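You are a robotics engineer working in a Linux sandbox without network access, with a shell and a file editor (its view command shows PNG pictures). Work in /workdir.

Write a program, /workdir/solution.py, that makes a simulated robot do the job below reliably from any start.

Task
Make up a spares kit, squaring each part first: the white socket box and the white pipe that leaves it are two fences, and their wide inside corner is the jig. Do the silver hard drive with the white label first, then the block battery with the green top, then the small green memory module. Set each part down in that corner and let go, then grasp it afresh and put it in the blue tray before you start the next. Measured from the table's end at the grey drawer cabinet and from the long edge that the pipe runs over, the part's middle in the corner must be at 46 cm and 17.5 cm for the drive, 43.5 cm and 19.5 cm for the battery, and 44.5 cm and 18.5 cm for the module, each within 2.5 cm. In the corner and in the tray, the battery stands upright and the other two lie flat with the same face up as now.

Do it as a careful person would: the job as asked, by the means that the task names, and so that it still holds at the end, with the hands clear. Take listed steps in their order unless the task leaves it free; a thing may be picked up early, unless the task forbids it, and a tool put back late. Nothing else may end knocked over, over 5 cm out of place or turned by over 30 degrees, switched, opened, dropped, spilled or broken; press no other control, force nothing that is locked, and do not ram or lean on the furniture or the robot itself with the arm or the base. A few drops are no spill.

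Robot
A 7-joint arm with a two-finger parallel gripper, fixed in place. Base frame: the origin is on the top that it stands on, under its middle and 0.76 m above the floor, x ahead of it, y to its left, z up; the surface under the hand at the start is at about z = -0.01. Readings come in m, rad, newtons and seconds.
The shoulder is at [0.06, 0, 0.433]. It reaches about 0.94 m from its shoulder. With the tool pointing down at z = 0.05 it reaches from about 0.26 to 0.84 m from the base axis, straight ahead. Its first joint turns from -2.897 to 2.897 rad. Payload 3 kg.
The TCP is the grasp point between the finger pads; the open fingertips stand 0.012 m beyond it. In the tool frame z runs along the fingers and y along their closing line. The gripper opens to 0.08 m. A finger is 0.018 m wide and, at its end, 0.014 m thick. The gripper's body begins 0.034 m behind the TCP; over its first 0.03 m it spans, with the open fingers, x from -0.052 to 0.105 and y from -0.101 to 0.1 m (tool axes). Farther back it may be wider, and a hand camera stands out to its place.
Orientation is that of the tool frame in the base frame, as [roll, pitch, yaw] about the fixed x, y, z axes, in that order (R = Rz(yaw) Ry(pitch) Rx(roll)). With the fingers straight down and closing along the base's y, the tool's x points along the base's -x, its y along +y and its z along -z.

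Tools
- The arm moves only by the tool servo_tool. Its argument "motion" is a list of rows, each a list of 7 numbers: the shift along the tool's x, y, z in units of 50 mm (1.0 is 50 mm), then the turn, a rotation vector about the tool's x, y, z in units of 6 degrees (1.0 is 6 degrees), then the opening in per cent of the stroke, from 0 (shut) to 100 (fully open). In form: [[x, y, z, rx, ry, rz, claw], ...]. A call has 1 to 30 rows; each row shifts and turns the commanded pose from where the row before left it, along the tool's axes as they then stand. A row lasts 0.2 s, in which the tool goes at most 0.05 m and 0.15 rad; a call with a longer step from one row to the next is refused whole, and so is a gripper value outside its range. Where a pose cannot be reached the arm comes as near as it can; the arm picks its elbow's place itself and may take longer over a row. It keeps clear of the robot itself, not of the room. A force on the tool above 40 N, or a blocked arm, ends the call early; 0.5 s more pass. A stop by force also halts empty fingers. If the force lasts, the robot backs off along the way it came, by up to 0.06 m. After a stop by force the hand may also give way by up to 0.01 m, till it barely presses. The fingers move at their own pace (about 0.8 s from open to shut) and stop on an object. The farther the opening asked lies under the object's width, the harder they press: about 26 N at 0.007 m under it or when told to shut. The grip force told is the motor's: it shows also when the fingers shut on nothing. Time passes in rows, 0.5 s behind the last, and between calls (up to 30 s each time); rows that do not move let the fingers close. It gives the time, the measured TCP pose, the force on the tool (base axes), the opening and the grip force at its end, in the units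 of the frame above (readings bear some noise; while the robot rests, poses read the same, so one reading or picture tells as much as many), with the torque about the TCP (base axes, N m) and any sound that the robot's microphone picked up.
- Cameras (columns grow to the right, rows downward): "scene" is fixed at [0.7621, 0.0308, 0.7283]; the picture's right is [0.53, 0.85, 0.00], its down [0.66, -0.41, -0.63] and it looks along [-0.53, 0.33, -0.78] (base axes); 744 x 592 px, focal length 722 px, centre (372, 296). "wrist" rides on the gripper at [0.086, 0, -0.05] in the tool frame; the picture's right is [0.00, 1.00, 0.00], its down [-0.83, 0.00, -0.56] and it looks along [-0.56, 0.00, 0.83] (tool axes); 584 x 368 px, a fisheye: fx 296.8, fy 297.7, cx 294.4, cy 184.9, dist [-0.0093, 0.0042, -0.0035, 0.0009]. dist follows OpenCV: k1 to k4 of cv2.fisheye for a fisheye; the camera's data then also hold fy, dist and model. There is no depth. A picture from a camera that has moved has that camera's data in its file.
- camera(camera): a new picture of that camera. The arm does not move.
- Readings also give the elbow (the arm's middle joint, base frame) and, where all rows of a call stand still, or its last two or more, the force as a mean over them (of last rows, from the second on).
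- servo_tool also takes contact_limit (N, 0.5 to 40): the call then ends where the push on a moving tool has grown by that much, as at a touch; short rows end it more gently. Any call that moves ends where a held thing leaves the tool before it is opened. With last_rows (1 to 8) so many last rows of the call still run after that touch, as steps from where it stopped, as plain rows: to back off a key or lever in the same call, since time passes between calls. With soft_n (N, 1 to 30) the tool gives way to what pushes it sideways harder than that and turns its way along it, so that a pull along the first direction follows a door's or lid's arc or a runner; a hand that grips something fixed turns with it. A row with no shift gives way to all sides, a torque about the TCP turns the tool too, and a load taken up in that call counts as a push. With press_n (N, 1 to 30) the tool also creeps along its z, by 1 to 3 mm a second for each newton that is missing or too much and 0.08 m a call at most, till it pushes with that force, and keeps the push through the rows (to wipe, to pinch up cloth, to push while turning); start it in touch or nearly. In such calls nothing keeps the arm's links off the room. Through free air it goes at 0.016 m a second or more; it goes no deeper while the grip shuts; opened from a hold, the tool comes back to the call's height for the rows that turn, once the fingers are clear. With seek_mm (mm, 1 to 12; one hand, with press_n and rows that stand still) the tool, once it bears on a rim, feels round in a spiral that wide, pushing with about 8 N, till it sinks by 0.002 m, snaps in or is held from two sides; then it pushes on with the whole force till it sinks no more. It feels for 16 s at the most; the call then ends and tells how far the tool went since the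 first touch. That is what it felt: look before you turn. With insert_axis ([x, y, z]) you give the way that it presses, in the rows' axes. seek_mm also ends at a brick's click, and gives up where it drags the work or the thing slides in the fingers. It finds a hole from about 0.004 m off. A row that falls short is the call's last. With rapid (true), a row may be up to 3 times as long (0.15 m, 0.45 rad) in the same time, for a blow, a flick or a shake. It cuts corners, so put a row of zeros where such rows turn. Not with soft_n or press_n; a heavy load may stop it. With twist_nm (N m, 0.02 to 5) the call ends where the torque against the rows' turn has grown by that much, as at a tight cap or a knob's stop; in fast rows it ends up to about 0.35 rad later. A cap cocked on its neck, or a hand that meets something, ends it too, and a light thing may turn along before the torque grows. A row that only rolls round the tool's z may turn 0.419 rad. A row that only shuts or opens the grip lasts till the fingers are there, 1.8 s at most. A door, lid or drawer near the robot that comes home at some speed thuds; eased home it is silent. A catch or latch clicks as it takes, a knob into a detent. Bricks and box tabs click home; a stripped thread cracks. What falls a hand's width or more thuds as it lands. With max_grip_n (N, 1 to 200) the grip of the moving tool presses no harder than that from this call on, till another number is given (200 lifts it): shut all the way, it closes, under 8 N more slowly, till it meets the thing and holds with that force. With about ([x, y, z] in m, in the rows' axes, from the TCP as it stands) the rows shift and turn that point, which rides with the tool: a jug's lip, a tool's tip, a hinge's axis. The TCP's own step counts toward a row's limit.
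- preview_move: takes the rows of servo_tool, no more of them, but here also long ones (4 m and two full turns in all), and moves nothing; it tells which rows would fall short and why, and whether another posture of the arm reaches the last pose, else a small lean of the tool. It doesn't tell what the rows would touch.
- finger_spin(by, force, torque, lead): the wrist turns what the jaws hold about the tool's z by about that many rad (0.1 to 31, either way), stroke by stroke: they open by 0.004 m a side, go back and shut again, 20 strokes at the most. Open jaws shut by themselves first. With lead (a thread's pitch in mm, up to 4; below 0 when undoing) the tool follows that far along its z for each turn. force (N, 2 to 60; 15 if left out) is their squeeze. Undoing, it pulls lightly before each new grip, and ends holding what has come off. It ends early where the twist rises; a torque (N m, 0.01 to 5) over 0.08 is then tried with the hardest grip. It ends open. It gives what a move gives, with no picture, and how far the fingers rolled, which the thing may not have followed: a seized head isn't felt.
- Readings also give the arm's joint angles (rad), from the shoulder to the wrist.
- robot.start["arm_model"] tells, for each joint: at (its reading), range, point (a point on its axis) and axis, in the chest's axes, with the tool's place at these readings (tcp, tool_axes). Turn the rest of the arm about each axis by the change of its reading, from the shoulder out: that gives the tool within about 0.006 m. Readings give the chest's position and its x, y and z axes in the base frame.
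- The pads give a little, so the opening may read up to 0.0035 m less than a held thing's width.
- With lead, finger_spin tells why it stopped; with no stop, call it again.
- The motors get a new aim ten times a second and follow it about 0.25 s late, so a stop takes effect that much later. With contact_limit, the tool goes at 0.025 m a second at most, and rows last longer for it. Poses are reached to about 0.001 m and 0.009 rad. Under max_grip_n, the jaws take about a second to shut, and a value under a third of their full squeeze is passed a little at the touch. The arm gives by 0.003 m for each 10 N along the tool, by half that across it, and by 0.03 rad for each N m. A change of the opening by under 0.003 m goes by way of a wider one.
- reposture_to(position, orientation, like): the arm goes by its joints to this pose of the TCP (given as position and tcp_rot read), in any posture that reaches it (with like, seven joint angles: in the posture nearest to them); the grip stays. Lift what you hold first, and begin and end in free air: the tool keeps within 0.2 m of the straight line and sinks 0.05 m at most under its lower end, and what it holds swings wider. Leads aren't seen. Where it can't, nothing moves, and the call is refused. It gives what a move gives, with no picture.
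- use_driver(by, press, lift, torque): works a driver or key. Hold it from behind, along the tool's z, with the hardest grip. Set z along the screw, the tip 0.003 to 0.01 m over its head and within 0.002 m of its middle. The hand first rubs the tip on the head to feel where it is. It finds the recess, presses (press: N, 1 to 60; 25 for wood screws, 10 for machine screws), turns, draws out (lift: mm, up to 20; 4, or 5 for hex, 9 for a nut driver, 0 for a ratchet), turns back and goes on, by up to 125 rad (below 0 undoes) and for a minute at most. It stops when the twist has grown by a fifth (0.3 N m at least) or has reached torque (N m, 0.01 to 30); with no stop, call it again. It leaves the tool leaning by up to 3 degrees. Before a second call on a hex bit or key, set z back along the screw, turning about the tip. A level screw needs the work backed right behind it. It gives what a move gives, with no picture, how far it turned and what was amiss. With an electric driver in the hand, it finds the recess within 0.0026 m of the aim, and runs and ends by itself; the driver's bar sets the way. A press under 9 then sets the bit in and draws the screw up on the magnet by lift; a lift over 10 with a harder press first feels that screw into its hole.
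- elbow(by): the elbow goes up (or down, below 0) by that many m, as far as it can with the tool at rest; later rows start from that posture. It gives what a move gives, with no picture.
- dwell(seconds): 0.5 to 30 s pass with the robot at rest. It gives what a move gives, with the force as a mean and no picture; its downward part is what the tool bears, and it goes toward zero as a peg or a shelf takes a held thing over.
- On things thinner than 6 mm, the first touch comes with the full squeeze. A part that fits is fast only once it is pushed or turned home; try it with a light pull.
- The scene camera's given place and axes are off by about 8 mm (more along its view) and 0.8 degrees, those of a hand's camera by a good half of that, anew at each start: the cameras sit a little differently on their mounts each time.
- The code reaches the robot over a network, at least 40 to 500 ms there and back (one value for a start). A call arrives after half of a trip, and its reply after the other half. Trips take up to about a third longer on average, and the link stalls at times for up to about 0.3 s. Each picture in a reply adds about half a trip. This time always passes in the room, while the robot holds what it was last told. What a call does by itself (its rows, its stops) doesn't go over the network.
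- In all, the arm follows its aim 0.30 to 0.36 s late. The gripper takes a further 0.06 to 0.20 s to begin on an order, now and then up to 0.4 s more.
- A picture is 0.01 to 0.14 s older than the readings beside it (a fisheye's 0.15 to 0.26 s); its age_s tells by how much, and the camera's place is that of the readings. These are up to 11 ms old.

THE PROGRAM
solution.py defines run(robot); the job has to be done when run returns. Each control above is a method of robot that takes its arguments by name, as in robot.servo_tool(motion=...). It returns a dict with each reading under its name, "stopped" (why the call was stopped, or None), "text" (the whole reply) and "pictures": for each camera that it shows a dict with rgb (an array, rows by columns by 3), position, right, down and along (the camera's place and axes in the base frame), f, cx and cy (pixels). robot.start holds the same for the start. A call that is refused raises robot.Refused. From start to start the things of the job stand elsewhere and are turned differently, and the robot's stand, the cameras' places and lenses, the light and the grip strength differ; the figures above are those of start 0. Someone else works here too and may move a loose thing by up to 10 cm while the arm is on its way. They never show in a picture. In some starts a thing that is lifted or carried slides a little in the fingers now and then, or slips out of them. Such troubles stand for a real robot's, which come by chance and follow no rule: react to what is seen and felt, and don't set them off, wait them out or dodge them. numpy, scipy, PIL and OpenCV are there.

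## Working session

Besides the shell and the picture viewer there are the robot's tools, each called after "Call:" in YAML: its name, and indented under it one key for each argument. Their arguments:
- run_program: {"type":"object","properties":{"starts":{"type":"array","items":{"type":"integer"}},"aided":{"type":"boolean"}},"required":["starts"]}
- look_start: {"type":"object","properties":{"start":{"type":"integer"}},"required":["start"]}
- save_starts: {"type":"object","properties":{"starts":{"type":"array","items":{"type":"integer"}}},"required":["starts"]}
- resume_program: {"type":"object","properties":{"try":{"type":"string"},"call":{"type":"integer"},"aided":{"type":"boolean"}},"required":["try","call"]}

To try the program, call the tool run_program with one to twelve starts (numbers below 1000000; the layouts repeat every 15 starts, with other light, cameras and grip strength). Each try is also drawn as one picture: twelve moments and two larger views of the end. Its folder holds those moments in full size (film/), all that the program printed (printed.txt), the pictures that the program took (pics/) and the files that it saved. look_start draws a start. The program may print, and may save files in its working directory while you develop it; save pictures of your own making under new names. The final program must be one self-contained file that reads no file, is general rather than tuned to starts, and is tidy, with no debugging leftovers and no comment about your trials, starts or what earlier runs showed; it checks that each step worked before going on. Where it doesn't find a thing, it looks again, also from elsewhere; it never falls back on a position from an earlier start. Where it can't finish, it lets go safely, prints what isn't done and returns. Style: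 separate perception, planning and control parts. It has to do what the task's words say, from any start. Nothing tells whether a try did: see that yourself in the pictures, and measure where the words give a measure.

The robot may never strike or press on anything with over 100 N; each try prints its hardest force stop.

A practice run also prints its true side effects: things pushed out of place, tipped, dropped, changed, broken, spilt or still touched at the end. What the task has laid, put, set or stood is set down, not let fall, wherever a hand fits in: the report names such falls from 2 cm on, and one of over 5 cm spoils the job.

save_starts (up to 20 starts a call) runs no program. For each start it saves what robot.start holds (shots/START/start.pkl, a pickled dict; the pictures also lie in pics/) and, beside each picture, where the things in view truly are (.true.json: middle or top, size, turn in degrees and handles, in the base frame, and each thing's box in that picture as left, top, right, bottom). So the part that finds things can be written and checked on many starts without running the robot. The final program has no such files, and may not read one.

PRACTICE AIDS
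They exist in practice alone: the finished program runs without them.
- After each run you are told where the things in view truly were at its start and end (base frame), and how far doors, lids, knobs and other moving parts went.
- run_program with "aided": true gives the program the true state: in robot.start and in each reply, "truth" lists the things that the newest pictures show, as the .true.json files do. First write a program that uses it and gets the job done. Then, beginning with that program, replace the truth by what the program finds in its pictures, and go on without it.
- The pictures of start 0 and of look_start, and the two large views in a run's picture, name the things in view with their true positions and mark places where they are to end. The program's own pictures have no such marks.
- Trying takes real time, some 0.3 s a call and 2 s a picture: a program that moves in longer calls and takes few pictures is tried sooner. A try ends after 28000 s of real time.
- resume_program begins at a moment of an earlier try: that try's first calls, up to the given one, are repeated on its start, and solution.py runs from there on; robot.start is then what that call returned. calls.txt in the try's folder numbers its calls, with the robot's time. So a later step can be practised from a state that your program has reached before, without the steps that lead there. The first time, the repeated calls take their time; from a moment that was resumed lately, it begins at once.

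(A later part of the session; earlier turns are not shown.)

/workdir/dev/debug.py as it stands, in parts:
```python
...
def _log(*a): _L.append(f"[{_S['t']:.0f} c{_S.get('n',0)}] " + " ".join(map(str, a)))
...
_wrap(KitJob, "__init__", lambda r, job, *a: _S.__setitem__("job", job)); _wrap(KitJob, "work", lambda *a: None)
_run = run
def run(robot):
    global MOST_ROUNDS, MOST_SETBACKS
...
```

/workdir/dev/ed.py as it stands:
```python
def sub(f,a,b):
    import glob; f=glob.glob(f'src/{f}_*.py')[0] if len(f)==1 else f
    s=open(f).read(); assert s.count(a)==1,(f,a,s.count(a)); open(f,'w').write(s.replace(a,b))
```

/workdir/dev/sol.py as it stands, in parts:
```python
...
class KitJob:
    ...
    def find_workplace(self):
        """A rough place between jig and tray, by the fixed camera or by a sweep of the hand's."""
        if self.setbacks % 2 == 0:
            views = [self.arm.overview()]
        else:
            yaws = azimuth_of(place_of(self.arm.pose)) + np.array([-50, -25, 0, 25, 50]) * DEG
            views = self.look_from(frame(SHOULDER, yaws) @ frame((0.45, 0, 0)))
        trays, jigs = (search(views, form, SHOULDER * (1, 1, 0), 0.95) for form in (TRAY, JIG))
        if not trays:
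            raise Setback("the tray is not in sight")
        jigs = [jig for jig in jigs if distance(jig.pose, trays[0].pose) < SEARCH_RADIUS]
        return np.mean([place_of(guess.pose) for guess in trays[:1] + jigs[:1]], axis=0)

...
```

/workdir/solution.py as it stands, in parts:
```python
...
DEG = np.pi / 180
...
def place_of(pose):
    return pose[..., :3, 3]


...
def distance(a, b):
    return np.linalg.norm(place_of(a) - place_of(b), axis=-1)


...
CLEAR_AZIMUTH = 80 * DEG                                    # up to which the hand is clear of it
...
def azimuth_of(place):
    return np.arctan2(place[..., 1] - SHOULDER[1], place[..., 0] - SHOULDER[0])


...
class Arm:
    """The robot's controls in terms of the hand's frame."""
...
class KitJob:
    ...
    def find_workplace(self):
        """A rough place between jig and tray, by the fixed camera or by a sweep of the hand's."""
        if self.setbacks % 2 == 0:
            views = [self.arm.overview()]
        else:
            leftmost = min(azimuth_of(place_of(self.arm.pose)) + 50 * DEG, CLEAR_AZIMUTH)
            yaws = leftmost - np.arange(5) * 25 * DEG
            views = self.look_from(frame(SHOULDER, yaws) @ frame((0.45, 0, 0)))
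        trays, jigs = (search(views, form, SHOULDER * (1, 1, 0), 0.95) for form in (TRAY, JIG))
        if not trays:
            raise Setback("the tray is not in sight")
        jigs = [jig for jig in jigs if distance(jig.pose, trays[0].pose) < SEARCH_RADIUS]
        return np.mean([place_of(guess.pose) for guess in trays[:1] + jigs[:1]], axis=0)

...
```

```bash
cd /workdir && python3 - <<'EOF'
import sys; sys.path.insert(0,'dev')
from ed import sub
sub('e','''            leftmost = min(azimuth_of(place_of(self.arm.pose)) + 50 * DEG, CLEAR_AZIMUTH)
            yaws = leftmost - np.arange(5) * 25 * DEG
''','''            yaws = azimuth_of(place_of(self.arm.pose)) + np.array([-50, -25, 0, 25, 50]) * DEG
            yaws = np.unique(np.clip(yaws, -CLEAR_AZIMUTH, CLEAR_AZIMUTH))
''')
sub('dev/debug.py','''_run = run
''','''_ca = Arm._confirm_arrival
def _arr(self, goal, stop):
    if not stop: _log("   . ARR", round(distance(self.pose, goal) * 1000, 1), round(np.abs(goal - self.pose).max(), 3))
    _ca(self, goal, stop)
Arm._confirm_arrival = _arr
_run = run
''')
EOF
cat src/*.py dev/debug.py > solution.py; python3 -m pyflakes solution.py 2>&1 | head
```

```text
python3.13: No module named pyflakes
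```

Call:
run_program:
  starts: [212,1127,146,1031,18,128,111,124]
  aided: true

```text
start 212: the program ran to its end; ended at 889 s after 441 calls; force stops 0; side effects: none; picture: runs/041_start212/film.png
truly, at the start (base frame, m): spare hard drive middle [0.278, 0.377, 0.004], turned 8.0 degrees; blue parts tray top [0.27, 0.189, 0.003], turned 3.0 degrees; block battery middle [0.37, 0.496, 0.024], turned 0.0 degrees; spare memory module middle [0.495, 0.402, 0.002], turned -12.0 degrees; hair dryer plug middle [-0.065, 0.475, 0.049], turned 0.0 degrees; hair dryer cord middle [-0.108, 0.226, 0.006]; slim disc drive middle [-0.294, 0.38, 0.027], turned -4.0 degrees; socket box switch middle [0.145, 0.476, 0.045], turned to 12.0 degrees (shut -12.0, open 12.0); network plug middle [-0.163, 0.573, 0.005], turned -17.0 degrees; network plug middle [-0.134, 0.586, 0.005], turned -47.0 degrees; usb plug middle [-0.273, 0.541, 0.004], turned 178.0 degrees; silver laptop lid middle [-0.401, 0.376, 0.017], turned to -0.0 degrees (shut 0.0, open 130.0); silver laptop middle [-0.401, 0.378, 0.006], turned 0.0 degrees; phone charger usb plug middle [-0.308, 0.575, 0.012], turned -179.0 degrees; three-pin plug middle [-0.265, 0.621, 0.02], turned 25.0 degrees; phone charger middle [-0.341, 0.574, 0.012], turned -179.0 degrees
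truly, at the end (base frame, m): spare hard drive middle [0.305, 0.19, 0.008], turned 3.0 degrees; orange work table top [-0.373, 0.29, 0.0], turned 0.0 degrees; blue parts tray top [0.27, 0.189, 0.003], turned 3.0 degrees; block battery middle [0.333, 0.14, 0.028], turned -177.0 degrees; spare memory module middle [0.214, 0.203, 0.006], turned 93.0 degrees; block battery middle [0.42, 0.469, 0.024], turned -15.0 degrees; socket box switch middle [0.145, 0.476, 0.045], turned to 12.0 degrees (shut -12.0, open 12.0); flux cleaner bottle middle [0.46, 0.64, 0.112], turned -110.0 degrees; dusting brush middle [0.469, 0.213, 0.004], turned 84.0 degrees; blue parts tray middle [0.27, 0.189, 0.009], turned 3.0 degrees; insulating tape middle [0.32, 0.64, 0.01], turned 0.0 degrees; foam wiping pad middle [0.225, 0.64, 0.012]
truly, parts that move: socket box switch turns from -12 (shut) to 12 (open) degrees: 12 at the start, 12 to 12 on the way, 12 at the end; silver laptop lid turns from 0 (shut) to 130 (open) degrees: -0 at the start, -0 to -0 on the way, -0 at the end; flux cleaner bottle trigger turns from 0 (shut) to 20 (open) degrees: -0 at the start, -0 to -0 on the way, -0 at the end; top spares cabinet drawer slides from 0 (shut) to 355 (open) mm: 0 at the start, 0 to 0 on the way, 0 at the end; second spares cabinet drawer slides from 0 (shut) to 355 (open) mm: 0 at the start, 0 to 0 on the way, 0 at the end
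Setback: the held thing left the tool; the commanded pose is now the measured one
Setback: the held thing left the tool; the commanded pose is now the measured one
Setback: the held thing left the tool; the commanded pose is now the measured one
The kit is complete: all three parts were squared and are in the tray.

start 1127: the program ran to its end; ended at 432 s after 251 calls; force stops 0; side effects: none; picture: runs/041_start1127/film.png
truly, at the start (base frame, m): spare hard drive middle [0.278, 0.377, 0.004], turned 8.0 degrees; orange work table top [-0.373, 0.29, 0.0], turned 0.0 degrees; blue parts tray top [0.27, 0.189, 0.003], turned 3.0 degrees; block battery middle [0.37, 0.496, 0.024], turned 0.0 degrees; spare memory module middle [0.495, 0.402, 0.002], turned -12.0 degrees; hair dryer plug middle [-0.065, 0.475, 0.049], turned 0.0 degrees; socket box switch middle [0.145, 0.476, 0.045], turned to 12.0 degrees (shut -12.0, open 12.0); hair dryer cord middle [-0.108, 0.226, 0.006]; network plug middle [-0.134, 0.586, 0.005], turned -47.0 degrees; network plug middle [-0.163, 0.573, 0.005], turned -17.0 degrees; slim disc drive middle [-0.294, 0.38, 0.027], turned -4.0 degrees; usb plug middle [-0.273, 0.541, 0.004], turned 178.0 degrees
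truly, at the end (base frame, m): spare hard drive middle [0.305, 0.19, 0.007], turned -177.0 degrees; orange work table top [-0.373, 0.29, 0.0], turned 0.0 degrees; blue parts tray top [0.27, 0.189, 0.003], turned 3.0 degrees; block battery middle [0.332, 0.141, 0.028], turned -177.0 degrees; spare memory module middle [0.213, 0.202, 0.005], turned 93.0 degrees; block battery middle [0.42, 0.469, 0.024], turned -15.0 degrees; socket box switch middle [0.145, 0.476, 0.045], turned to 12.0 degrees (shut -12.0, open 12.0); flux cleaner bottle middle [0.46, 0.64, 0.112], turned -110.0 degrees; dusting brush middle [0.469, 0.213, 0.004], turned 84.0 degrees; blue parts tray middle [0.27, 0.189, 0.009], turned 3.0 degrees; insulating tape middle [0.32, 0.64, 0.01], turned 0.0 degrees; foam wiping pad middle [0.225, 0.64, 0.012]
truly, parts that move: socket box switch turns from -12 (shut) to 12 (open) degrees: 12 at the start, 12 to 12 on the way, 12 at the end; flux cleaner bottle trigger turns from 0 (shut) to 20 (open) degrees: -0 at the start, -0 to -0 on the way, -0 at the end; top spares cabinet drawer slides from 0 (shut) to 355 (open) mm: 0 at the start, 0 to 0 on the way, 0 at the end; second spares cabinet drawer slides from 0 (shut) to 355 (open) mm: 0 at the start, 0 to 0 on the way, 0 at the end
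The kit is complete: all three parts were squared and are in the tray.

start 146: the program ran to its end; ended at 453 s after 258 calls; force stops 0; side effects: none; picture: runs/041_start146/film.png
truly, at the start (base frame, m): spare hard drive middle [0.32, 0.405, 0.004], turned 8.0 degrees; orange work table top [-0.373, 0.29, 0.0], turned 0.0 degrees; blue parts tray top [0.309, 0.22, 0.003], turned 3.0 degrees; block battery middle [0.361, 0.51, 0.024], turned 128.0 degrees; spare memory module middle [0.492, 0.398, 0.002], turned -12.0 degrees; hair dryer plug middle [-0.065, 0.475, 0.049], turned 0.0 degrees; network plug middle [-0.134, 0.586, 0.005], turned -47.0 degrees; network plug middle [-0.163, 0.573, 0.005], turned -17.0 degrees; usb plug middle [-0.273, 0.541, 0.004], turned 178.0 degrees; slim disc drive middle [-0.294, 0.38, 0.027], turned -4.0 degrees; socket box switch middle [0.145, 0.476, 0.045], turned to 12.0 degrees (shut -12.0, open 12.0); three-pin plug middle [-0.265, 0.621, 0.02], turned 25.0 degrees; phone charger usb plug middle [-0.308, 0.575, 0.012], turned -179.0 degrees; spare white lead middle [-0.32, 0.597, 0.016]; phone charger middle [-0.341, 0.574, 0.012], turned -179.0 degrees; blue network lead middle [-0.312, 0.616, 0.014]
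truly, at the end (base frame, m): spare hard drive middle [0.274, 0.217, 0.008], turned -87.0 degrees; orange work table top [-0.373, 0.29, 0.0], turned 0.0 degrees; blue parts tray top [0.307, 0.22, 0.003], turned 3.0 degrees; block battery middle [0.361, 0.264, 0.028], turned 93.0 degrees; spare memory module middle [0.357, 0.2, 0.006], turned 3.0 degrees; block battery middle [0.459, 0.5, 0.024], turned -15.0 degrees; flux cleaner bottle middle [0.46, 0.64, 0.112], turned -110.0 degrees; socket box switch middle [0.145, 0.476, 0.045], turned to 12.0 degrees (shut -12.0, open 12.0); dusting brush middle [0.508, 0.244, 0.004], turned 84.0 degrees; blue parts tray middle [0.307, 0.22, 0.009], turned 3.0 degrees; insulating tape middle [0.32, 0.64, 0.01], turned 0.0 degrees; foam wiping pad middle [0.225, 0.64, 0.012]
truly, parts that move: socket box switch turns from -12 (shut) to 12 (open) degrees: 12 at the start, 12 to 12 on the way, 12 at the end; flux cleaner bottle trigger turns from 0 (shut) to 20 (open) degrees: -0 at the start, -0 to -0 on the way, -0 at the end; top spares cabinet drawer slides from 0 (shut) to 355 (open) mm: 0 at the start, 0 to 0 on the way, 0 at the end; second spares cabinet drawer slides from 0 (shut) to 355 (open) mm: 0 at the start, 0 to 0 on the way, 0 at the end
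The kit is complete: all three parts were squared and are in the tray.

start 1031: the program ran to its end; ended at 1067 s after 594 calls; force stops 1, the hardest at 40 N; side effects: none; picture: runs/041_start1031/film.png
truly, at the start (base frame, m): spare hard drive middle [0.32, 0.405, 0.004], turned 8.0 degrees; orange work table top [-0.372, 0.29, 0.0], turned 0.0 degrees; blue parts tray top [0.309, 0.22, 0.003], turned 3.0 degrees; block battery middle [0.361, 0.51, 0.024], turned 128.0 degrees; spare memory module middle [0.492, 0.398, 0.002], turned -12.0 degrees; hair dryer plug middle [-0.065, 0.475, 0.049], turned 0.0 degrees; network plug middle [-0.134, 0.586, 0.005], turned -47.0 degrees; network plug middle [-0.163, 0.573, 0.005], turned -17.0 degrees; usb plug middle [-0.273, 0.541, 0.004], turned 178.0 degrees; socket box switch middle [0.145, 0.476, 0.045], turned to 12.0 degrees (shut -12.0, open 12.0); slim disc drive middle [-0.294, 0.38, 0.027], turned -4.0 degrees; three-pin plug middle [-0.265, 0.621, 0.02], turned 25.0 degrees; phone charger usb plug middle [-0.308, 0.575, 0.012], turned -179.0 degrees; spare white lead middle [-0.32, 0.597, 0.016]; blue network lead middle [-0.312, 0.616, 0.014]; phone charger middle [-0.341, 0.574, 0.012], turned -179.0 degrees
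truly, at the end (base frame, m): spare hard drive middle [0.276, 0.219, 0.008], turned 93.0 degrees; orange work table top [-0.372, 0.29, 0.0], turned 0.0 degrees; blue parts tray top [0.309, 0.22, 0.003], turned 3.0 degrees; block battery middle [0.361, 0.263, 0.028], turned 93.0 degrees; spare memory module middle [0.358, 0.199, 0.006], turned 3.0 degrees; flux cleaner bottle trigger middle [0.47, 0.669, 0.18], turned to -0.0 degrees (shut 0.0, open 20.0); block battery middle [0.459, 0.5, 0.024], turned -15.0 degrees; flux cleaner bottle middle [0.46, 0.64, 0.112], turned -110.0 degrees; socket box switch middle [0.145, 0.476, 0.045], turned to 12.0 degrees (shut -12.0, open 12.0); dusting brush middle [0.508, 0.244, 0.004], turned 84.0 degrees; blue parts tray middle [0.309, 0.22, 0.009], turned 3.0 degrees; insulating tape middle [0.32, 0.64, 0.01], turned 0.0 degrees; foam wiping pad middle [0.225, 0.64, 0.012]
truly, parts that move: socket box switch turns from -12 (shut) to 12 (open) degrees: 12 at the start, 12 to 12 on the way, 12 at the end; flux cleaner bottle trigger turns from 0 (shut) to 20 (open) degrees: -0 at the start, -0 to -0 on the way, -0 at the end; top spares cabinet drawer slides from 0 (shut) to 355 (open) mm: 0 at the start, 0 to 0 on the way, 0 at the end; second spares cabinet drawer slides from 0 (shut) to 355 (open) mm: 0 at the start, 0 to 0 on the way, 0 at the end
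Setback: the held thing left the tool; the commanded pose is now the measured one
Setback: the held thing left the tool; the commanded pose is now the measured one
Setback: the held thing left the tool; the commanded pose is now the measured one
Setback: stopped in row 4: the held thing left the tool; the commanded pose is now the measured one
Setback: the held thing left the tool; the commanded pose is now the measured one
The kit is complete: all three parts were squared and are in the tray.

start 18: the program ran to its end; ended at 490 s after 249 calls; force stops 0; side effects: none; picture: runs/041_start18/film.png
truly, at the start (base frame, m): spare hard drive middle [0.442, 0.31, 0.004], turned 8.0 degrees; orange work table top [-0.272, 0.19, 0.0], turned 0.0 degrees; blue parts tray top [0.399, 0.12, 0.003], turned 3.0 degrees; block battery middle [0.5, 0.38, 0.024], turned -139.0 degrees; spare memory module middle [0.603, 0.314, 0.002], turned -12.0 degrees; hair dryer plug middle [0.035, 0.375, 0.049], turned 0.0 degrees; network plug middle [-0.034, 0.486, 0.005], turned -47.0 degrees; network plug middle [-0.063, 0.473, 0.005], turned -17.0 degrees; socket box switch middle [0.245, 0.376, 0.045], turned to 12.0 degrees (shut -12.0, open 12.0); three-pin plug middle [-0.165, 0.521, 0.02], turned 25.0 degrees; usb plug middle [-0.173, 0.441, 0.004], turned 178.0 degrees; phone charger usb plug middle [-0.208, 0.475, 0.012], turned -179.0 degrees; blue network lead middle [-0.212, 0.516, 0.014]; spare white lead middle [-0.22, 0.497, 0.016]; phone charger lead middle [-0.192, 0.546, 0.003]; slim disc drive middle [-0.194, 0.28, 0.027], turned -4.0 degrees
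truly, at the end (base frame, m): spare hard drive middle [0.366, 0.119, 0.008], turned 93.0 degrees; orange work table top [-0.272, 0.19, 0.0], turned 0.0 degrees; blue parts tray top [0.399, 0.12, 0.003], turned 3.0 degrees; block battery middle [0.452, 0.163, 0.028], turned -87.0 degrees; spare memory module middle [0.447, 0.103, 0.006], turned 3.0 degrees; flux cleaner bottle trigger middle [0.57, 0.569, 0.18], turned to -0.0 degrees (shut 0.0, open 20.0); block battery middle [0.549, 0.4, 0.024], turned -15.0 degrees; flux cleaner bottle middle [0.56, 0.54, 0.112], turned -110.0 degrees; dusting brush middle [0.598, 0.144, 0.004], turned 84.0 degrees; socket box switch middle [0.245, 0.376, 0.045], turned to 12.0 degrees (shut -12.0, open 12.0); blue parts tray middle [0.399, 0.12, 0.009], turned 3.0 degrees; insulating tape middle [0.42, 0.54, 0.01], turned 0.0 degrees; foam wiping pad middle [0.325, 0.54, 0.012]
truly, parts that move: socket box switch turns from -12 (shut) to 12 (open) degrees: 12 at the start, 12 to 12 on the way, 12 at the end; flux cleaner bottle trigger turns from 0 (shut) to 20 (open) degrees: -0 at the start, -0 to -0 on the way, -0 at the end; top spares cabinet drawer slides from 0 (shut) to 355 (open) mm: 0 at the start, 0 to 0 on the way, 0 at the end; second spares cabinet drawer slides from 0 (shut) to 355 (open) mm: 0 at the start, 0 to 0 on the way, 0 at the end
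The kit is complete: all three parts were squared and are in the tray.

start 128: the program ran to its end; ended at 451 s after 250 calls; force stops 0; side effects: none; picture: runs/041_start128/film.png
truly, at the start (base frame, m): spare hard drive middle [0.544, 0.01, -0.006], turned -172.0 degrees; blue parts tray top [0.471, 0.23, -0.007], turned -177.0 degrees; block battery middle [0.39, -0.016, 0.014], turned -28.0 degrees; spare memory module middle [0.317, 0.045, -0.008], turned 168.0 degrees; flux cleaner bottle trigger middle [0.33, -0.219, 0.17], turned to -0.0 degrees (shut 0.0, open 20.0); flux cleaner bottle middle [0.34, -0.19, 0.102], turned 70.0 degrees; insulating tape middle [0.48, -0.19, 0.0], turned 180.0 degrees; block battery middle [0.321, -0.05, 0.014], turned 165.0 degrees; foam wiping pad middle [0.575, -0.19, 0.002]
truly, at the end (base frame, m): spare hard drive middle [0.505, 0.232, -0.002], turned -87.0 degrees; blue parts tray top [0.471, 0.23, -0.007], turned -177.0 degrees; block battery middle [0.414, 0.268, 0.018], turned 93.0 degrees; spare memory module middle [0.425, 0.205, -0.004], turned 3.0 degrees; socket box switch middle [0.655, -0.026, 0.035], turned to 12.0 degrees (shut -12.0, open 12.0); blue parts tray middle [0.471, 0.23, -0.001], turned -177.0 degrees; block battery middle [0.321, -0.05, 0.014], turned 165.0 degrees; flux cleaner bottle trigger middle [0.33, -0.219, 0.17], turned to -0.0 degrees (shut 0.0, open 20.0); dusting brush middle [0.272, 0.206, -0.006], turned -96.0 degrees; flux cleaner bottle middle [0.34, -0.19, 0.102], turned 70.0 degrees; insulating tape middle [0.48, -0.19, 0.0], turned 180.0 degrees; foam wiping pad middle [0.575, -0.19, 0.002]
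truly, parts that move: flux cleaner bottle trigger turns from 0 (shut) to 20 (open) degrees: -0 at the start, -0 to -0 on the way, -0 at the end; socket box switch turns from -12 (shut) to 12 (open) degrees: 12 at the start, 12 to 12 on the way, 12 at the end; top spares cabinet drawer slides from 0 (shut) to 355 (open) mm: 0 at the start, 0 to 0 on the way, 0 at the end
The kit is complete: all three parts were squared and are in the tray.

start 111: the program ran to its end; ended at 947 s after 455 calls; force stops 0; side effects: none; picture: runs/041_start111/film.png
truly, at the start (base frame, m): spare hard drive middle [0.384, 0.305, -0.006], turned -127.0 degrees; orange work table top [0.751, 0.907, -0.01], turned -135.0 degrees; blue parts tray top [0.206, 0.461, -0.007], turned -132.0 degrees; block battery middle [0.328, 0.221, 0.014], turned -15.0 degrees; spare memory module middle [0.231, 0.292, -0.008], turned -147.0 degrees; flux cleaner bottle trigger middle [0.423, 0.043, 0.17], turned to -0.0 degrees (shut 0.0, open 20.0); block battery middle [0.298, 0.157, 0.014], turned -150.0 degrees; flux cleaner bottle middle [0.41, 0.071, 0.102], turned 115.0 degrees; socket box switch middle [0.517, 0.41, 0.035], turned to 12.0 degrees (shut -12.0, open 12.0); insulating tape middle [0.509, 0.17, 0.0], turned -135.0 degrees; blue parts tray middle [0.206, 0.461, -0.001], turned -132.0 degrees; dusting brush middle [0.082, 0.303, -0.006], turned -51.0 degrees; foam wiping pad middle [0.576, 0.237, 0.002]
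truly, at the end (base frame, m): spare hard drive middle [0.227, 0.487, -0.002], turned 138.0 degrees; blue parts tray top [0.206, 0.461, -0.007], turned -132.0 degrees; block battery middle [0.138, 0.448, 0.018], turned 138.0 degrees; spare memory module middle [0.189, 0.407, -0.004], turned -132.0 degrees; socket box switch middle [0.517, 0.41, 0.035], turned to 12.0 degrees (shut -12.0, open 12.0); blue parts tray middle [0.206, 0.461, -0.001], turned -132.0 degrees; block battery middle [0.298, 0.157, 0.014], turned -150.0 degrees; flux cleaner bottle trigger middle [0.423, 0.043, 0.17], turned to -0.0 degrees (shut 0.0, open 20.0); dusting brush middle [0.082, 0.303, -0.006], turned -51.0 degrees; flux cleaner bottle middle [0.41, 0.071, 0.102], turned 115.0 degrees; insulating tape middle [0.509, 0.17, 0.0], turned -135.0 degrees; foam wiping pad middle [0.576, 0.237, 0.002]
truly, parts that move: flux cleaner bottle trigger turns from 0 (shut) to 20 (open) degrees: -0 at the start, -0 to -0 on the way, -0 at the end; socket box switch turns from -12 (shut) to 12 (open) degrees: 12 at the start, 12 to 12 on the way, 12 at the end
Setback: the fingers do not hold the part by its sides
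Setback: the held thing left the tool; the commanded pose is now the measured one
Setback: the fingers do not hold the part by its sides
The kit is complete: all three parts were squared and are in the tray.

start 124: the program ran to its end; ended at 462 s after 247 calls; force stops 0; side effects: none; picture: runs/041_start124/film.png
truly, at the start (base frame, m): spare hard drive middle [0.358, 0.438, -0.006], turned -127.0 degrees; orange work table top [0.751, 0.978, -0.01], turned -135.0 degrees; blue parts tray top [0.221, 0.599, -0.007], turned -132.0 degrees; block battery middle [0.39, 0.368, 0.014], turned -121.0 degrees; spare memory module middle [0.237, 0.322, -0.008], turned -147.0 degrees; flux cleaner bottle trigger middle [0.423, 0.114, 0.17], turned to -0.0 degrees (shut 0.0, open 20.0); flux cleaner bottle middle [0.41, 0.142, 0.102], turned 115.0 degrees; block battery middle [0.313, 0.295, 0.014], turned -150.0 degrees; insulating tape middle [0.509, 0.241, 0.0], turned -135.0 degrees; foam wiping pad middle [0.576, 0.308, 0.002]; socket box switch middle [0.517, 0.48, 0.035], turned to 12.0 degrees (shut -12.0, open 12.0); dusting brush middle [0.097, 0.441, -0.006], turned -51.0 degrees
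truly, at the end (base frame, m): spare hard drive middle [0.241, 0.625, -0.002], turned 138.0 degrees; blue parts tray top [0.221, 0.599, -0.007], turned -132.0 degrees; block battery middle [0.153, 0.586, 0.018], turned -42.0 degrees; spare memory module middle [0.204, 0.551, -0.004], turned -132.0 degrees; socket box switch middle [0.517, 0.48, 0.035], turned to 12.0 degrees (shut -12.0, open 12.0); blue parts tray middle [0.221, 0.599, -0.001], turned -132.0 degrees; block battery middle [0.313, 0.295, 0.014], turned -150.0 degrees; dusting brush middle [0.097, 0.441, -0.006], turned -51.0 degrees; hair dryer plug middle [0.665, 0.629, 0.039], turned -135.0 degrees; flux cleaner bottle trigger middle [0.423, 0.114, 0.17], turned to -0.0 degrees (shut 0.0, open 20.0); foam wiping pad middle [0.576, 0.308, 0.002]; flux cleaner bottle middle [0.41, 0.142, 0.102], turned 115.0 degrees
truly, parts that move: flux cleaner bottle trigger turns from 0 (shut) to 20 (open) degrees: -0 at the start, -0 to -0 on the way, -0 at the end; socket box switch turns from -12 (shut) to 12 (open) degrees: 12 at the start, 12 to 12 on the way, 12 at the end; top spares cabinet drawer slides from 0 (shut) to 355 (open) mm: 0 at the start, 0 to 0 on the way, 0 at the end
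The kit is complete: all three parts were squared and are in the tray.
```

```bash
cd /workdir; for d in runs/041_*; do echo $d $(grep -c REFUSED $d/log.txt) $(grep ARR $d/log.txt | awk '{print $5}' | sort -g | tail -3) / $(grep ARR $d/log.txt | awk '{print $6}' | sort -g | tail -3); done; grep -h INJIG runs/041_*/log.txt | awk '{$1="";$2="";$3="";print}' | tr '\n' ';' | cut -c1-2500; echo; grep -B4 -A2 "STOP.*40" runs/041_start1031/log.txt | cut -c1-220
```

```text
runs/041_start1031 0 1.8 2.0 2.2 / 0.008 0.009 0.01
runs/041_start111 0 1.6 1.7 2.1 / 0.009 0.009 0.009
runs/041_start1127 0 1.4 1.7 2.0 / 0.007 0.008 0.009
runs/041_start124 0 1.9 1.9 2.0 / 0.007 0.007 0.008
runs/041_start128 0 1.6 1.7 1.7 / 0.007 0.008 0.008
runs/041_start146 0 2.5 2.5 2.6 / 0.008 0.008 0.009
runs/041_start18 0 1.2 1.3 1.3 / 0.007 0.007 0.009
runs/041_start212 1 1.4 1.5 2.3 / 0.007 0.007 0.008
   hard drive True [ 5. -15.] [ 5. -15.];   hard drive True [ 4. -14.] [ 4. -14.];   hard drive True [ 3. -12.] [ 3. -12.];   battery True [ 3. -4.] [ 3. -6.];   memory module True [ 3. -13.] [ 3. -14.];   hard drive True [ 4. -15.] [ 4. -14.];   battery True [ 2. -7.] [ 2. -6.];   battery True [ 5. -7.] [ 5. -6.];   battery True [ 2. -7.] [ 2. -7.];   memory module True [ 4. -12.] [ 4. -12.];   hard drive True [ 3. -13.] [ 3. -14.];   battery True [ 2. -4.] [ 1. -5.];   memory module True [ 4. -10.] [ 4. -11.];   hard drive True [ 4. -14.] [ 4. -14.];   battery True [ 2. -5.] [ 2. -5.];   memory module True [ 5. -13.] [ 6. -13.];   hard drive True [ 4. -14.] [ 4. -14.];   battery True [ 2. -6.] [ 2. -6.];   memory module True [ 4. -11.] [ 5. -12.];   hard drive True [ 4. -13.] [ 5. -13.];   battery True [ 3. -5.] [ 2. -6.];   memory module True [ 3. -12.] [ 4. -12.];   hard drive True [ 4. -15.] [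 4. -15.];   battery True [ 2. -5.] [ 2. -5.];   memory module True [ 4. -13.] [ 4. -13.];   hard drive True [ 4. -13.] [ 3. -13.];   hard drive True [ 4. -14.] [ 3. -14.];   battery True [ 2. -6.] [ 1. -7.];   memory module True [ 0. -11.] [ -1. -11.];

[300 c169]    . servo_tool 1  [0.2915, 0.3738, 0.0723] F [0.3, -0.1, 0.0] gap 0.0792 q [ 1.01  0.56  0.    2.5  -0.01  0.08 -0.02] 
[300 c169]    . ARR 0.4 0.003
[303 c170]    . servo_tool 12 3 [0.2918, 0.3755, 0.0284] F [0.3, 0.4, 0.5] gap 0.0792 q [ 1.02  0.71  0.    2.43 -0.01  0.   -0.01] 
[308 c171]    . servo_tool 19 3 [0.2908, 0.3729, 0.0126] F [-0.4, -0.2, -0.8] gap 0.0792 q [ 1.02  0.76  0.    2.41 -0.01 -0.02 -0.01] stopped in row 19: the force on the tool passed its limit at
[308 c171] STOP stopped in row 19: the force on the tool passed its limit at 40 N (the readings are from after the stop); the commanded pose is now the measured one
[310 c172]    . servo_tool 3  [0.2906, 0.3727, 0.0126] F [-0.7, 0.4, -0.2] gap 0.0698 q [ 1.02  0.76 -0.    2.41 -0.01 -0.02 -0.01] 
[311 c173]    . servo_tool 3  [0.2905, 0.3727, 0.0126] F [0.2, -0.4, -0.2] gap 0.0693 q [ 1.02  0.76 -0.    2.41 -0.01 -0.02 -0.01] 
```

```bash
cd /workdir && grep -B1 INJIG runs/041_start212/log.txt | cut -c1-200; cat src/a_models.py
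```

```text
[286 c140] LOOK pic26 drive7 [0.085 0.578 0.   ] y-90 t0 q0.81 err [-0.8 -0.4] -0d tilt 0 m0.53 moved 1.3
[286 c140] INJIG hard drive True [  4. -13.] [  3. -13.]
--
[540 c264] LOOK pic50 drive7 [0.085 0.579 0.   ] y-90 t0 q0.81 err [-0.7 -0.3] -0d tilt 0 m0.54 moved 0.3
[540 c264] INJIG hard drive True [  4. -14.] [  3. -14.]
--
[671 c329] LOOK pic59 battery45 [0.113 0.551 0.   ] y-90 t0 q0.82 err [-0.1 -0.6] -0d tilt 0 m0.58 moved 0.6
[671 c329] INJIG battery True [ 2. -6.] [ 1. -7.]
--
[814 c400] LOOK pic68 module2 [0.104 0.566 0.   ] y-90 t0 q0.94 err [-0.7  0.2] 0d tilt 0 m0.80 moved 0.7
[814 c400] INJIG memory module True [  0. -11.] [ -1. -11.]
"""Make up a spares kit: square three parts in the jig, then lay them in the tray.

Sections: geometry, the things of the job, perception, planning, control, the job.
Lengths are in metres, angles in radians, poses are 4 x 4 matrices in the base frame.
"""
import contextlib
import copy
import itertools
from dataclasses import dataclass, replace

import cv2
import numpy as np
from scipy.ndimage import map_coordinates
from scipy.optimize import least_squares
from scipy.spatial.transform import Rotation


class Setback(Exception):
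    """A step did not go as planned; the message tells what was seen or felt."""


class Cramped(Setback):
    """The fingers have no room to take a part."""


# ======================================================================================
# Geometry
# ======================================================================================

DEG = np.pi / 180
UP = np.array([0.0, 0.0, 1.0])


def frame(position=(0, 0, 0), yaw=0.0, pitch=0.0, roll=0.0):
    """Pose, or array of poses, from positions and angles."""
    position = np.asarray(position, float)
    angles = np.stack(np.broadcast_arrays(roll, pitch, yaw, position[..., 0])[:3], -1)
    pose = np.zeros(angles.shape[:-1] + (4, 4))
    turn = Rotation.from_euler("xyz", angles.reshape(-1, 3)).as_matrix()
    pose[..., :3, :3] = turn.reshape(angles.shape[:-1] + (3, 3))
    pose[..., :3, 3] = position
    pose[..., 3, 3] = 1
    return pose


def apply(pose, points):
    """Points (N x 3) carried by a pose or by each of an array of poses."""
    return points @ np.swapaxes(pose[..., :3, :3], -1, -2) + pose[..., None, :3, 3]


def place_of(pose):
    return pose[..., :3, 3]


def yaw_of(pose):
    """Heading, taken from the y axis so that it holds at any pitch."""
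    return np.arctan2(-pose[..., 0, 1], pose[..., 1, 1])


def tilt_of(pose):
    return np.arccos(np.clip(pose[..., 2, 2], -1, 1))


def shifted(pose, by):
    return frame(by) @ pose


def relative(base, pose):
    return np.linalg.inv(base) @ pose


def distance(a, b):
    return np.linalg.norm(place_of(a) - place_of(b), axis=-1)


def wrap(angle, period=2 * np.pi):
    return (angle + period / 2) % period - period / 2


def ramp(value, zero, one):
    return np.clip((value - zero) / (one - zero), 0, 1)


def block(x0, x1, y0, y1, z0, z1, rounding=0.0):
    """Vertices of a box whose upright edges are rounded."""
    arc = np.linspace(0, np.pi / 2, 4 if rounding else 1)
    insets = rounding * (1 - np.c_[np.cos(arc), np.sin(arc)])
    return np.array([(x, y, z) for dx, dy in insets for x in (x0 + dx, x1 - dx)
                     for y in (y0 + dy, y1 - dy) for z in (z0, z1)])


def sheet(x0, x1, y0, y1, z, step):
    """Points that cover a level rectangle, its border included, at one or more heights."""
    xs = np.linspace(x0, x1, int(np.ceil(abs(x1 - x0) / step)) + 1)
    ys = np.linspace(y0, y1, int(np.ceil(abs(y1 - y0) / step)) + 1)
    return np.stack(np.meshgrid(xs, ys, z), -1).reshape(-1, 3)


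def grid(centre, radius, cell):
    """A level square of points, indexed by x and y."""
    ticks = np.arange(-radius, radius, cell)
    return np.stack(np.meshgrid(ticks, ticks, 0, indexing="ij"), -1)[:, :, 0] + centre


def panel(length, width, z, hole=(0, 0)):
    """Points on a centred rectangle, without those of a centred hole."""
    points = sheet(-length / 2, length / 2, -width / 2, width / 2, z, width / 24)
    return points[(np.abs(points[:, :2]) >= np.divide(hole, 2)).any(1)]


def surround(length, width, z, gap):
    """Points on a band that runs round a centred rectangle at a small distance."""
    return panel(length + 5 * gap, width + 5 * gap, z, (length + 2 * gap, width + 2 * gap))


# ======================================================================================
# The things of the job
# ======================================================================================

@dataclass(eq=False, repr=False)
class Form:
    """A thing as it rests on one face: origin under its middle, x along its length."""
    size: tuple
    colour: str
    patches: list       # (colour class, level points) that show from above
    solids: list        # convex pieces, as vertices, that make its outline
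    bulk: list          # convex pieces that the hand has to keep clear of


@dataclass(eq=False)
class Part:
    name: str
    form: Form          # as it has to rest
    fallen: tuple       # its forms when it has tipped over
    middle: tuple       # its middle in the jig, from the table's end and long edge


@dataclass(eq=False)
class Sighting:
    form: Form
    pose: np.ndarray
    quality: float = 0.0        # share of its outline that the pictures confirm

    def solids(self):
        return [apply(self.pose, solid) for solid in self.form.solids]


def box_form(size, colour, rounding, face=None, marks=None):
    """Form of a plain box whose top shows its colour on `face` and pale `marks`."""
    length, width, height = size
    patches = [(colour, panel(0.9 * length, 0.85 * width, height) if face is None else face),
               ("not " + colour, surround(length, width, height, 0.0015 + width / 20))]
    if marks is not None:
        patches.append(("pale", marks))
    solid = block(-length / 2, length / 2, -width / 2, width / 2, 0, height, rounding)
    return Form(size, colour, patches, [solid], [solid])


def battery_form(colour):
    """An upright block battery: a coloured top with two pale studs."""
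    return box_form((0.026, 0.017, 0.045), colour, 0.002,
                    face=panel(0.023, 0.014, 0.045, (0.03, 0.009)),
                    marks=panel(0.016, 0.003, 0.048, (0.01, 0.01)))


def jig_form():
    """Socket box and pipe. Origin in their wide inside corner, x along the box."""
    box = block(-0.033, 0.267, 0, 0.1, 0, 0.0395, 0.005)
    pipe = np.array([(0.008 * np.cos(a) - 0.008, y, 0.009 + 0.008 * np.sin(a))
                     for a in np.arange(24) * 15 * DEG for y in (-0.2, 0)])
    tab = block(-0.053, -0.033, 0.04, 0.06, 0, 0.007)
    switch = block(-0.006, 0.02, 0.032, 0.068, 0, 0.052)
    sockets = block(0.075, 0.26, 0.008, 0.092, 0, 0.043)
    plug = block(0.195, 0.24, 0.028, 0.125, 0, 0.072)
    beside_box = surround(0.3, 0.1, 0.02, 0.012) + (0.117, 0.05, 0)
    on_pipe = sheet(-0.012, -0.004, -0.18, -0.03, 0.012, 0.004)
    beside_pipe = np.r_[on_pipe - (0.028, 0, 0), on_pipe + (0.028, 0, 0)]
    patches = [("pale", sheet(-0.028, 0.262, 0.005, 0.095, 0.04, 0.004)), ("pale", on_pipe),
               ("cloth", beside_box), ("not pale", beside_pipe)]
    return Form((0.3, 0.1, 0.04), "pale", patches, [box, pipe],
                [box, pipe, tab, switch, sockets, plug])


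def tray_form():
    walls = [wall for side in (-1, 1) for wall in (
        block(0.096 * side, 0.1 * side, -0.07, 0.07, 0, 0.018),
        block(-0.1, 0.1, 0.066 * side, 0.07 * side, 0, 0.018))]
    rim = panel(0.19, 0.13, 0.018, (0.165, 0.105))
    return replace(box_form((0.2, 0.14, 0.018), "blue", 0.012, face=rim),
                   bulk=[block(-0.1, 0.1, -0.07, 0.07, 0, TRAY_FLOOR), *walls])


def bottle_form():
    """The spray bottle, the one tall thing near the parts. Its oval foot gives its outline."""
    cylinder = block(-1, 1, -1, 1, 0, 1, 1)
    return Form((0.08, 0.052, 0.23), "green", [("green", panel(0.025, 0.025, 0.1))],
                [cylinder * (0.04, 0.026, 0.067) + 0.003 * UP], [cylinder * (0.044, 0.029, 0.23)])


def finger_solids(gap):
    """Tip and shank of both fingers in the hand's frame."""
    inner = gap / 2
    return [solid for side in (-1, 1) for solid in (
        block(-0.009, 0.009, side * inner, side * (inner + 0.014), -FINGERTIP, 0.009),
        block(-0.011, 0.011, side * inner, side * (inner + 0.026), 0.009, 0.04))]


TABLE_SIZE = np.array([1.84, 0.9])
JIG_ON_TABLE = np.array([0.398, 0.215])     # the corner, from the table's end and long edge
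MIDDLE_TOLERANCE = 0.025
TRAY_FLOOR = 0.003
TRAY_ROOM = np.array([0.091, 0.061])        # half size of the floor that parts may use

JIG, TRAY, BOTTLE = jig_form(), tray_form(), bottle_form()
DRIVE = box_form((0.1, 0.07, 0.007), "pale", 0.002)
BATTERY, OTHER_BATTERY = battery_form("green"), battery_form("blue")
LYING_BATTERIES = (box_form((0.045, 0.017, 0.026), "green", 0.002),
                   box_form((0.045, 0.026, 0.017), "green", 0.002))
MODULE = box_form((0.0676, 0.03, 0.002), "green", 0,
                  face=panel(0.065, 0.024, 0.002, (0.059, 0.016)), marks=panel(0.046, 0.005, 0.003))
OVERTURNED_MODULE = replace(MODULE)
PARTS = (Part("hard drive", DRIVE, (), (0.46, 0.175)),
         Part("battery", BATTERY, LYING_BATTERIES, (0.435, 0.195)),
         Part("memory module", MODULE, (), (0.445, 0.185)))

# Ways to share the tray that leave room for the fingers: x, y and heading of each part.
PACKINGS = np.array([[(-0.032, 0, 90 * DEG), (0.056, 0.042, 90 * DEG), (0.05, -0.022, 90 * DEG)],
                     [(-0.038, -0.004, 0), (-0.06, 0.048, 0), (0.054, -0.016, 0)]])

# The hand's frame: origin at the TCP, z up the hand, y along the closing line, camera at -x.
HAND_TO_TOOL = frame(pitch=np.pi)
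STROKE = 0.08
FINGERTIP = 0.0122
STAND = block(-0.21, 0.145, -0.13, 0.23, 0, 0.1)    # the plate that carries the arm
```

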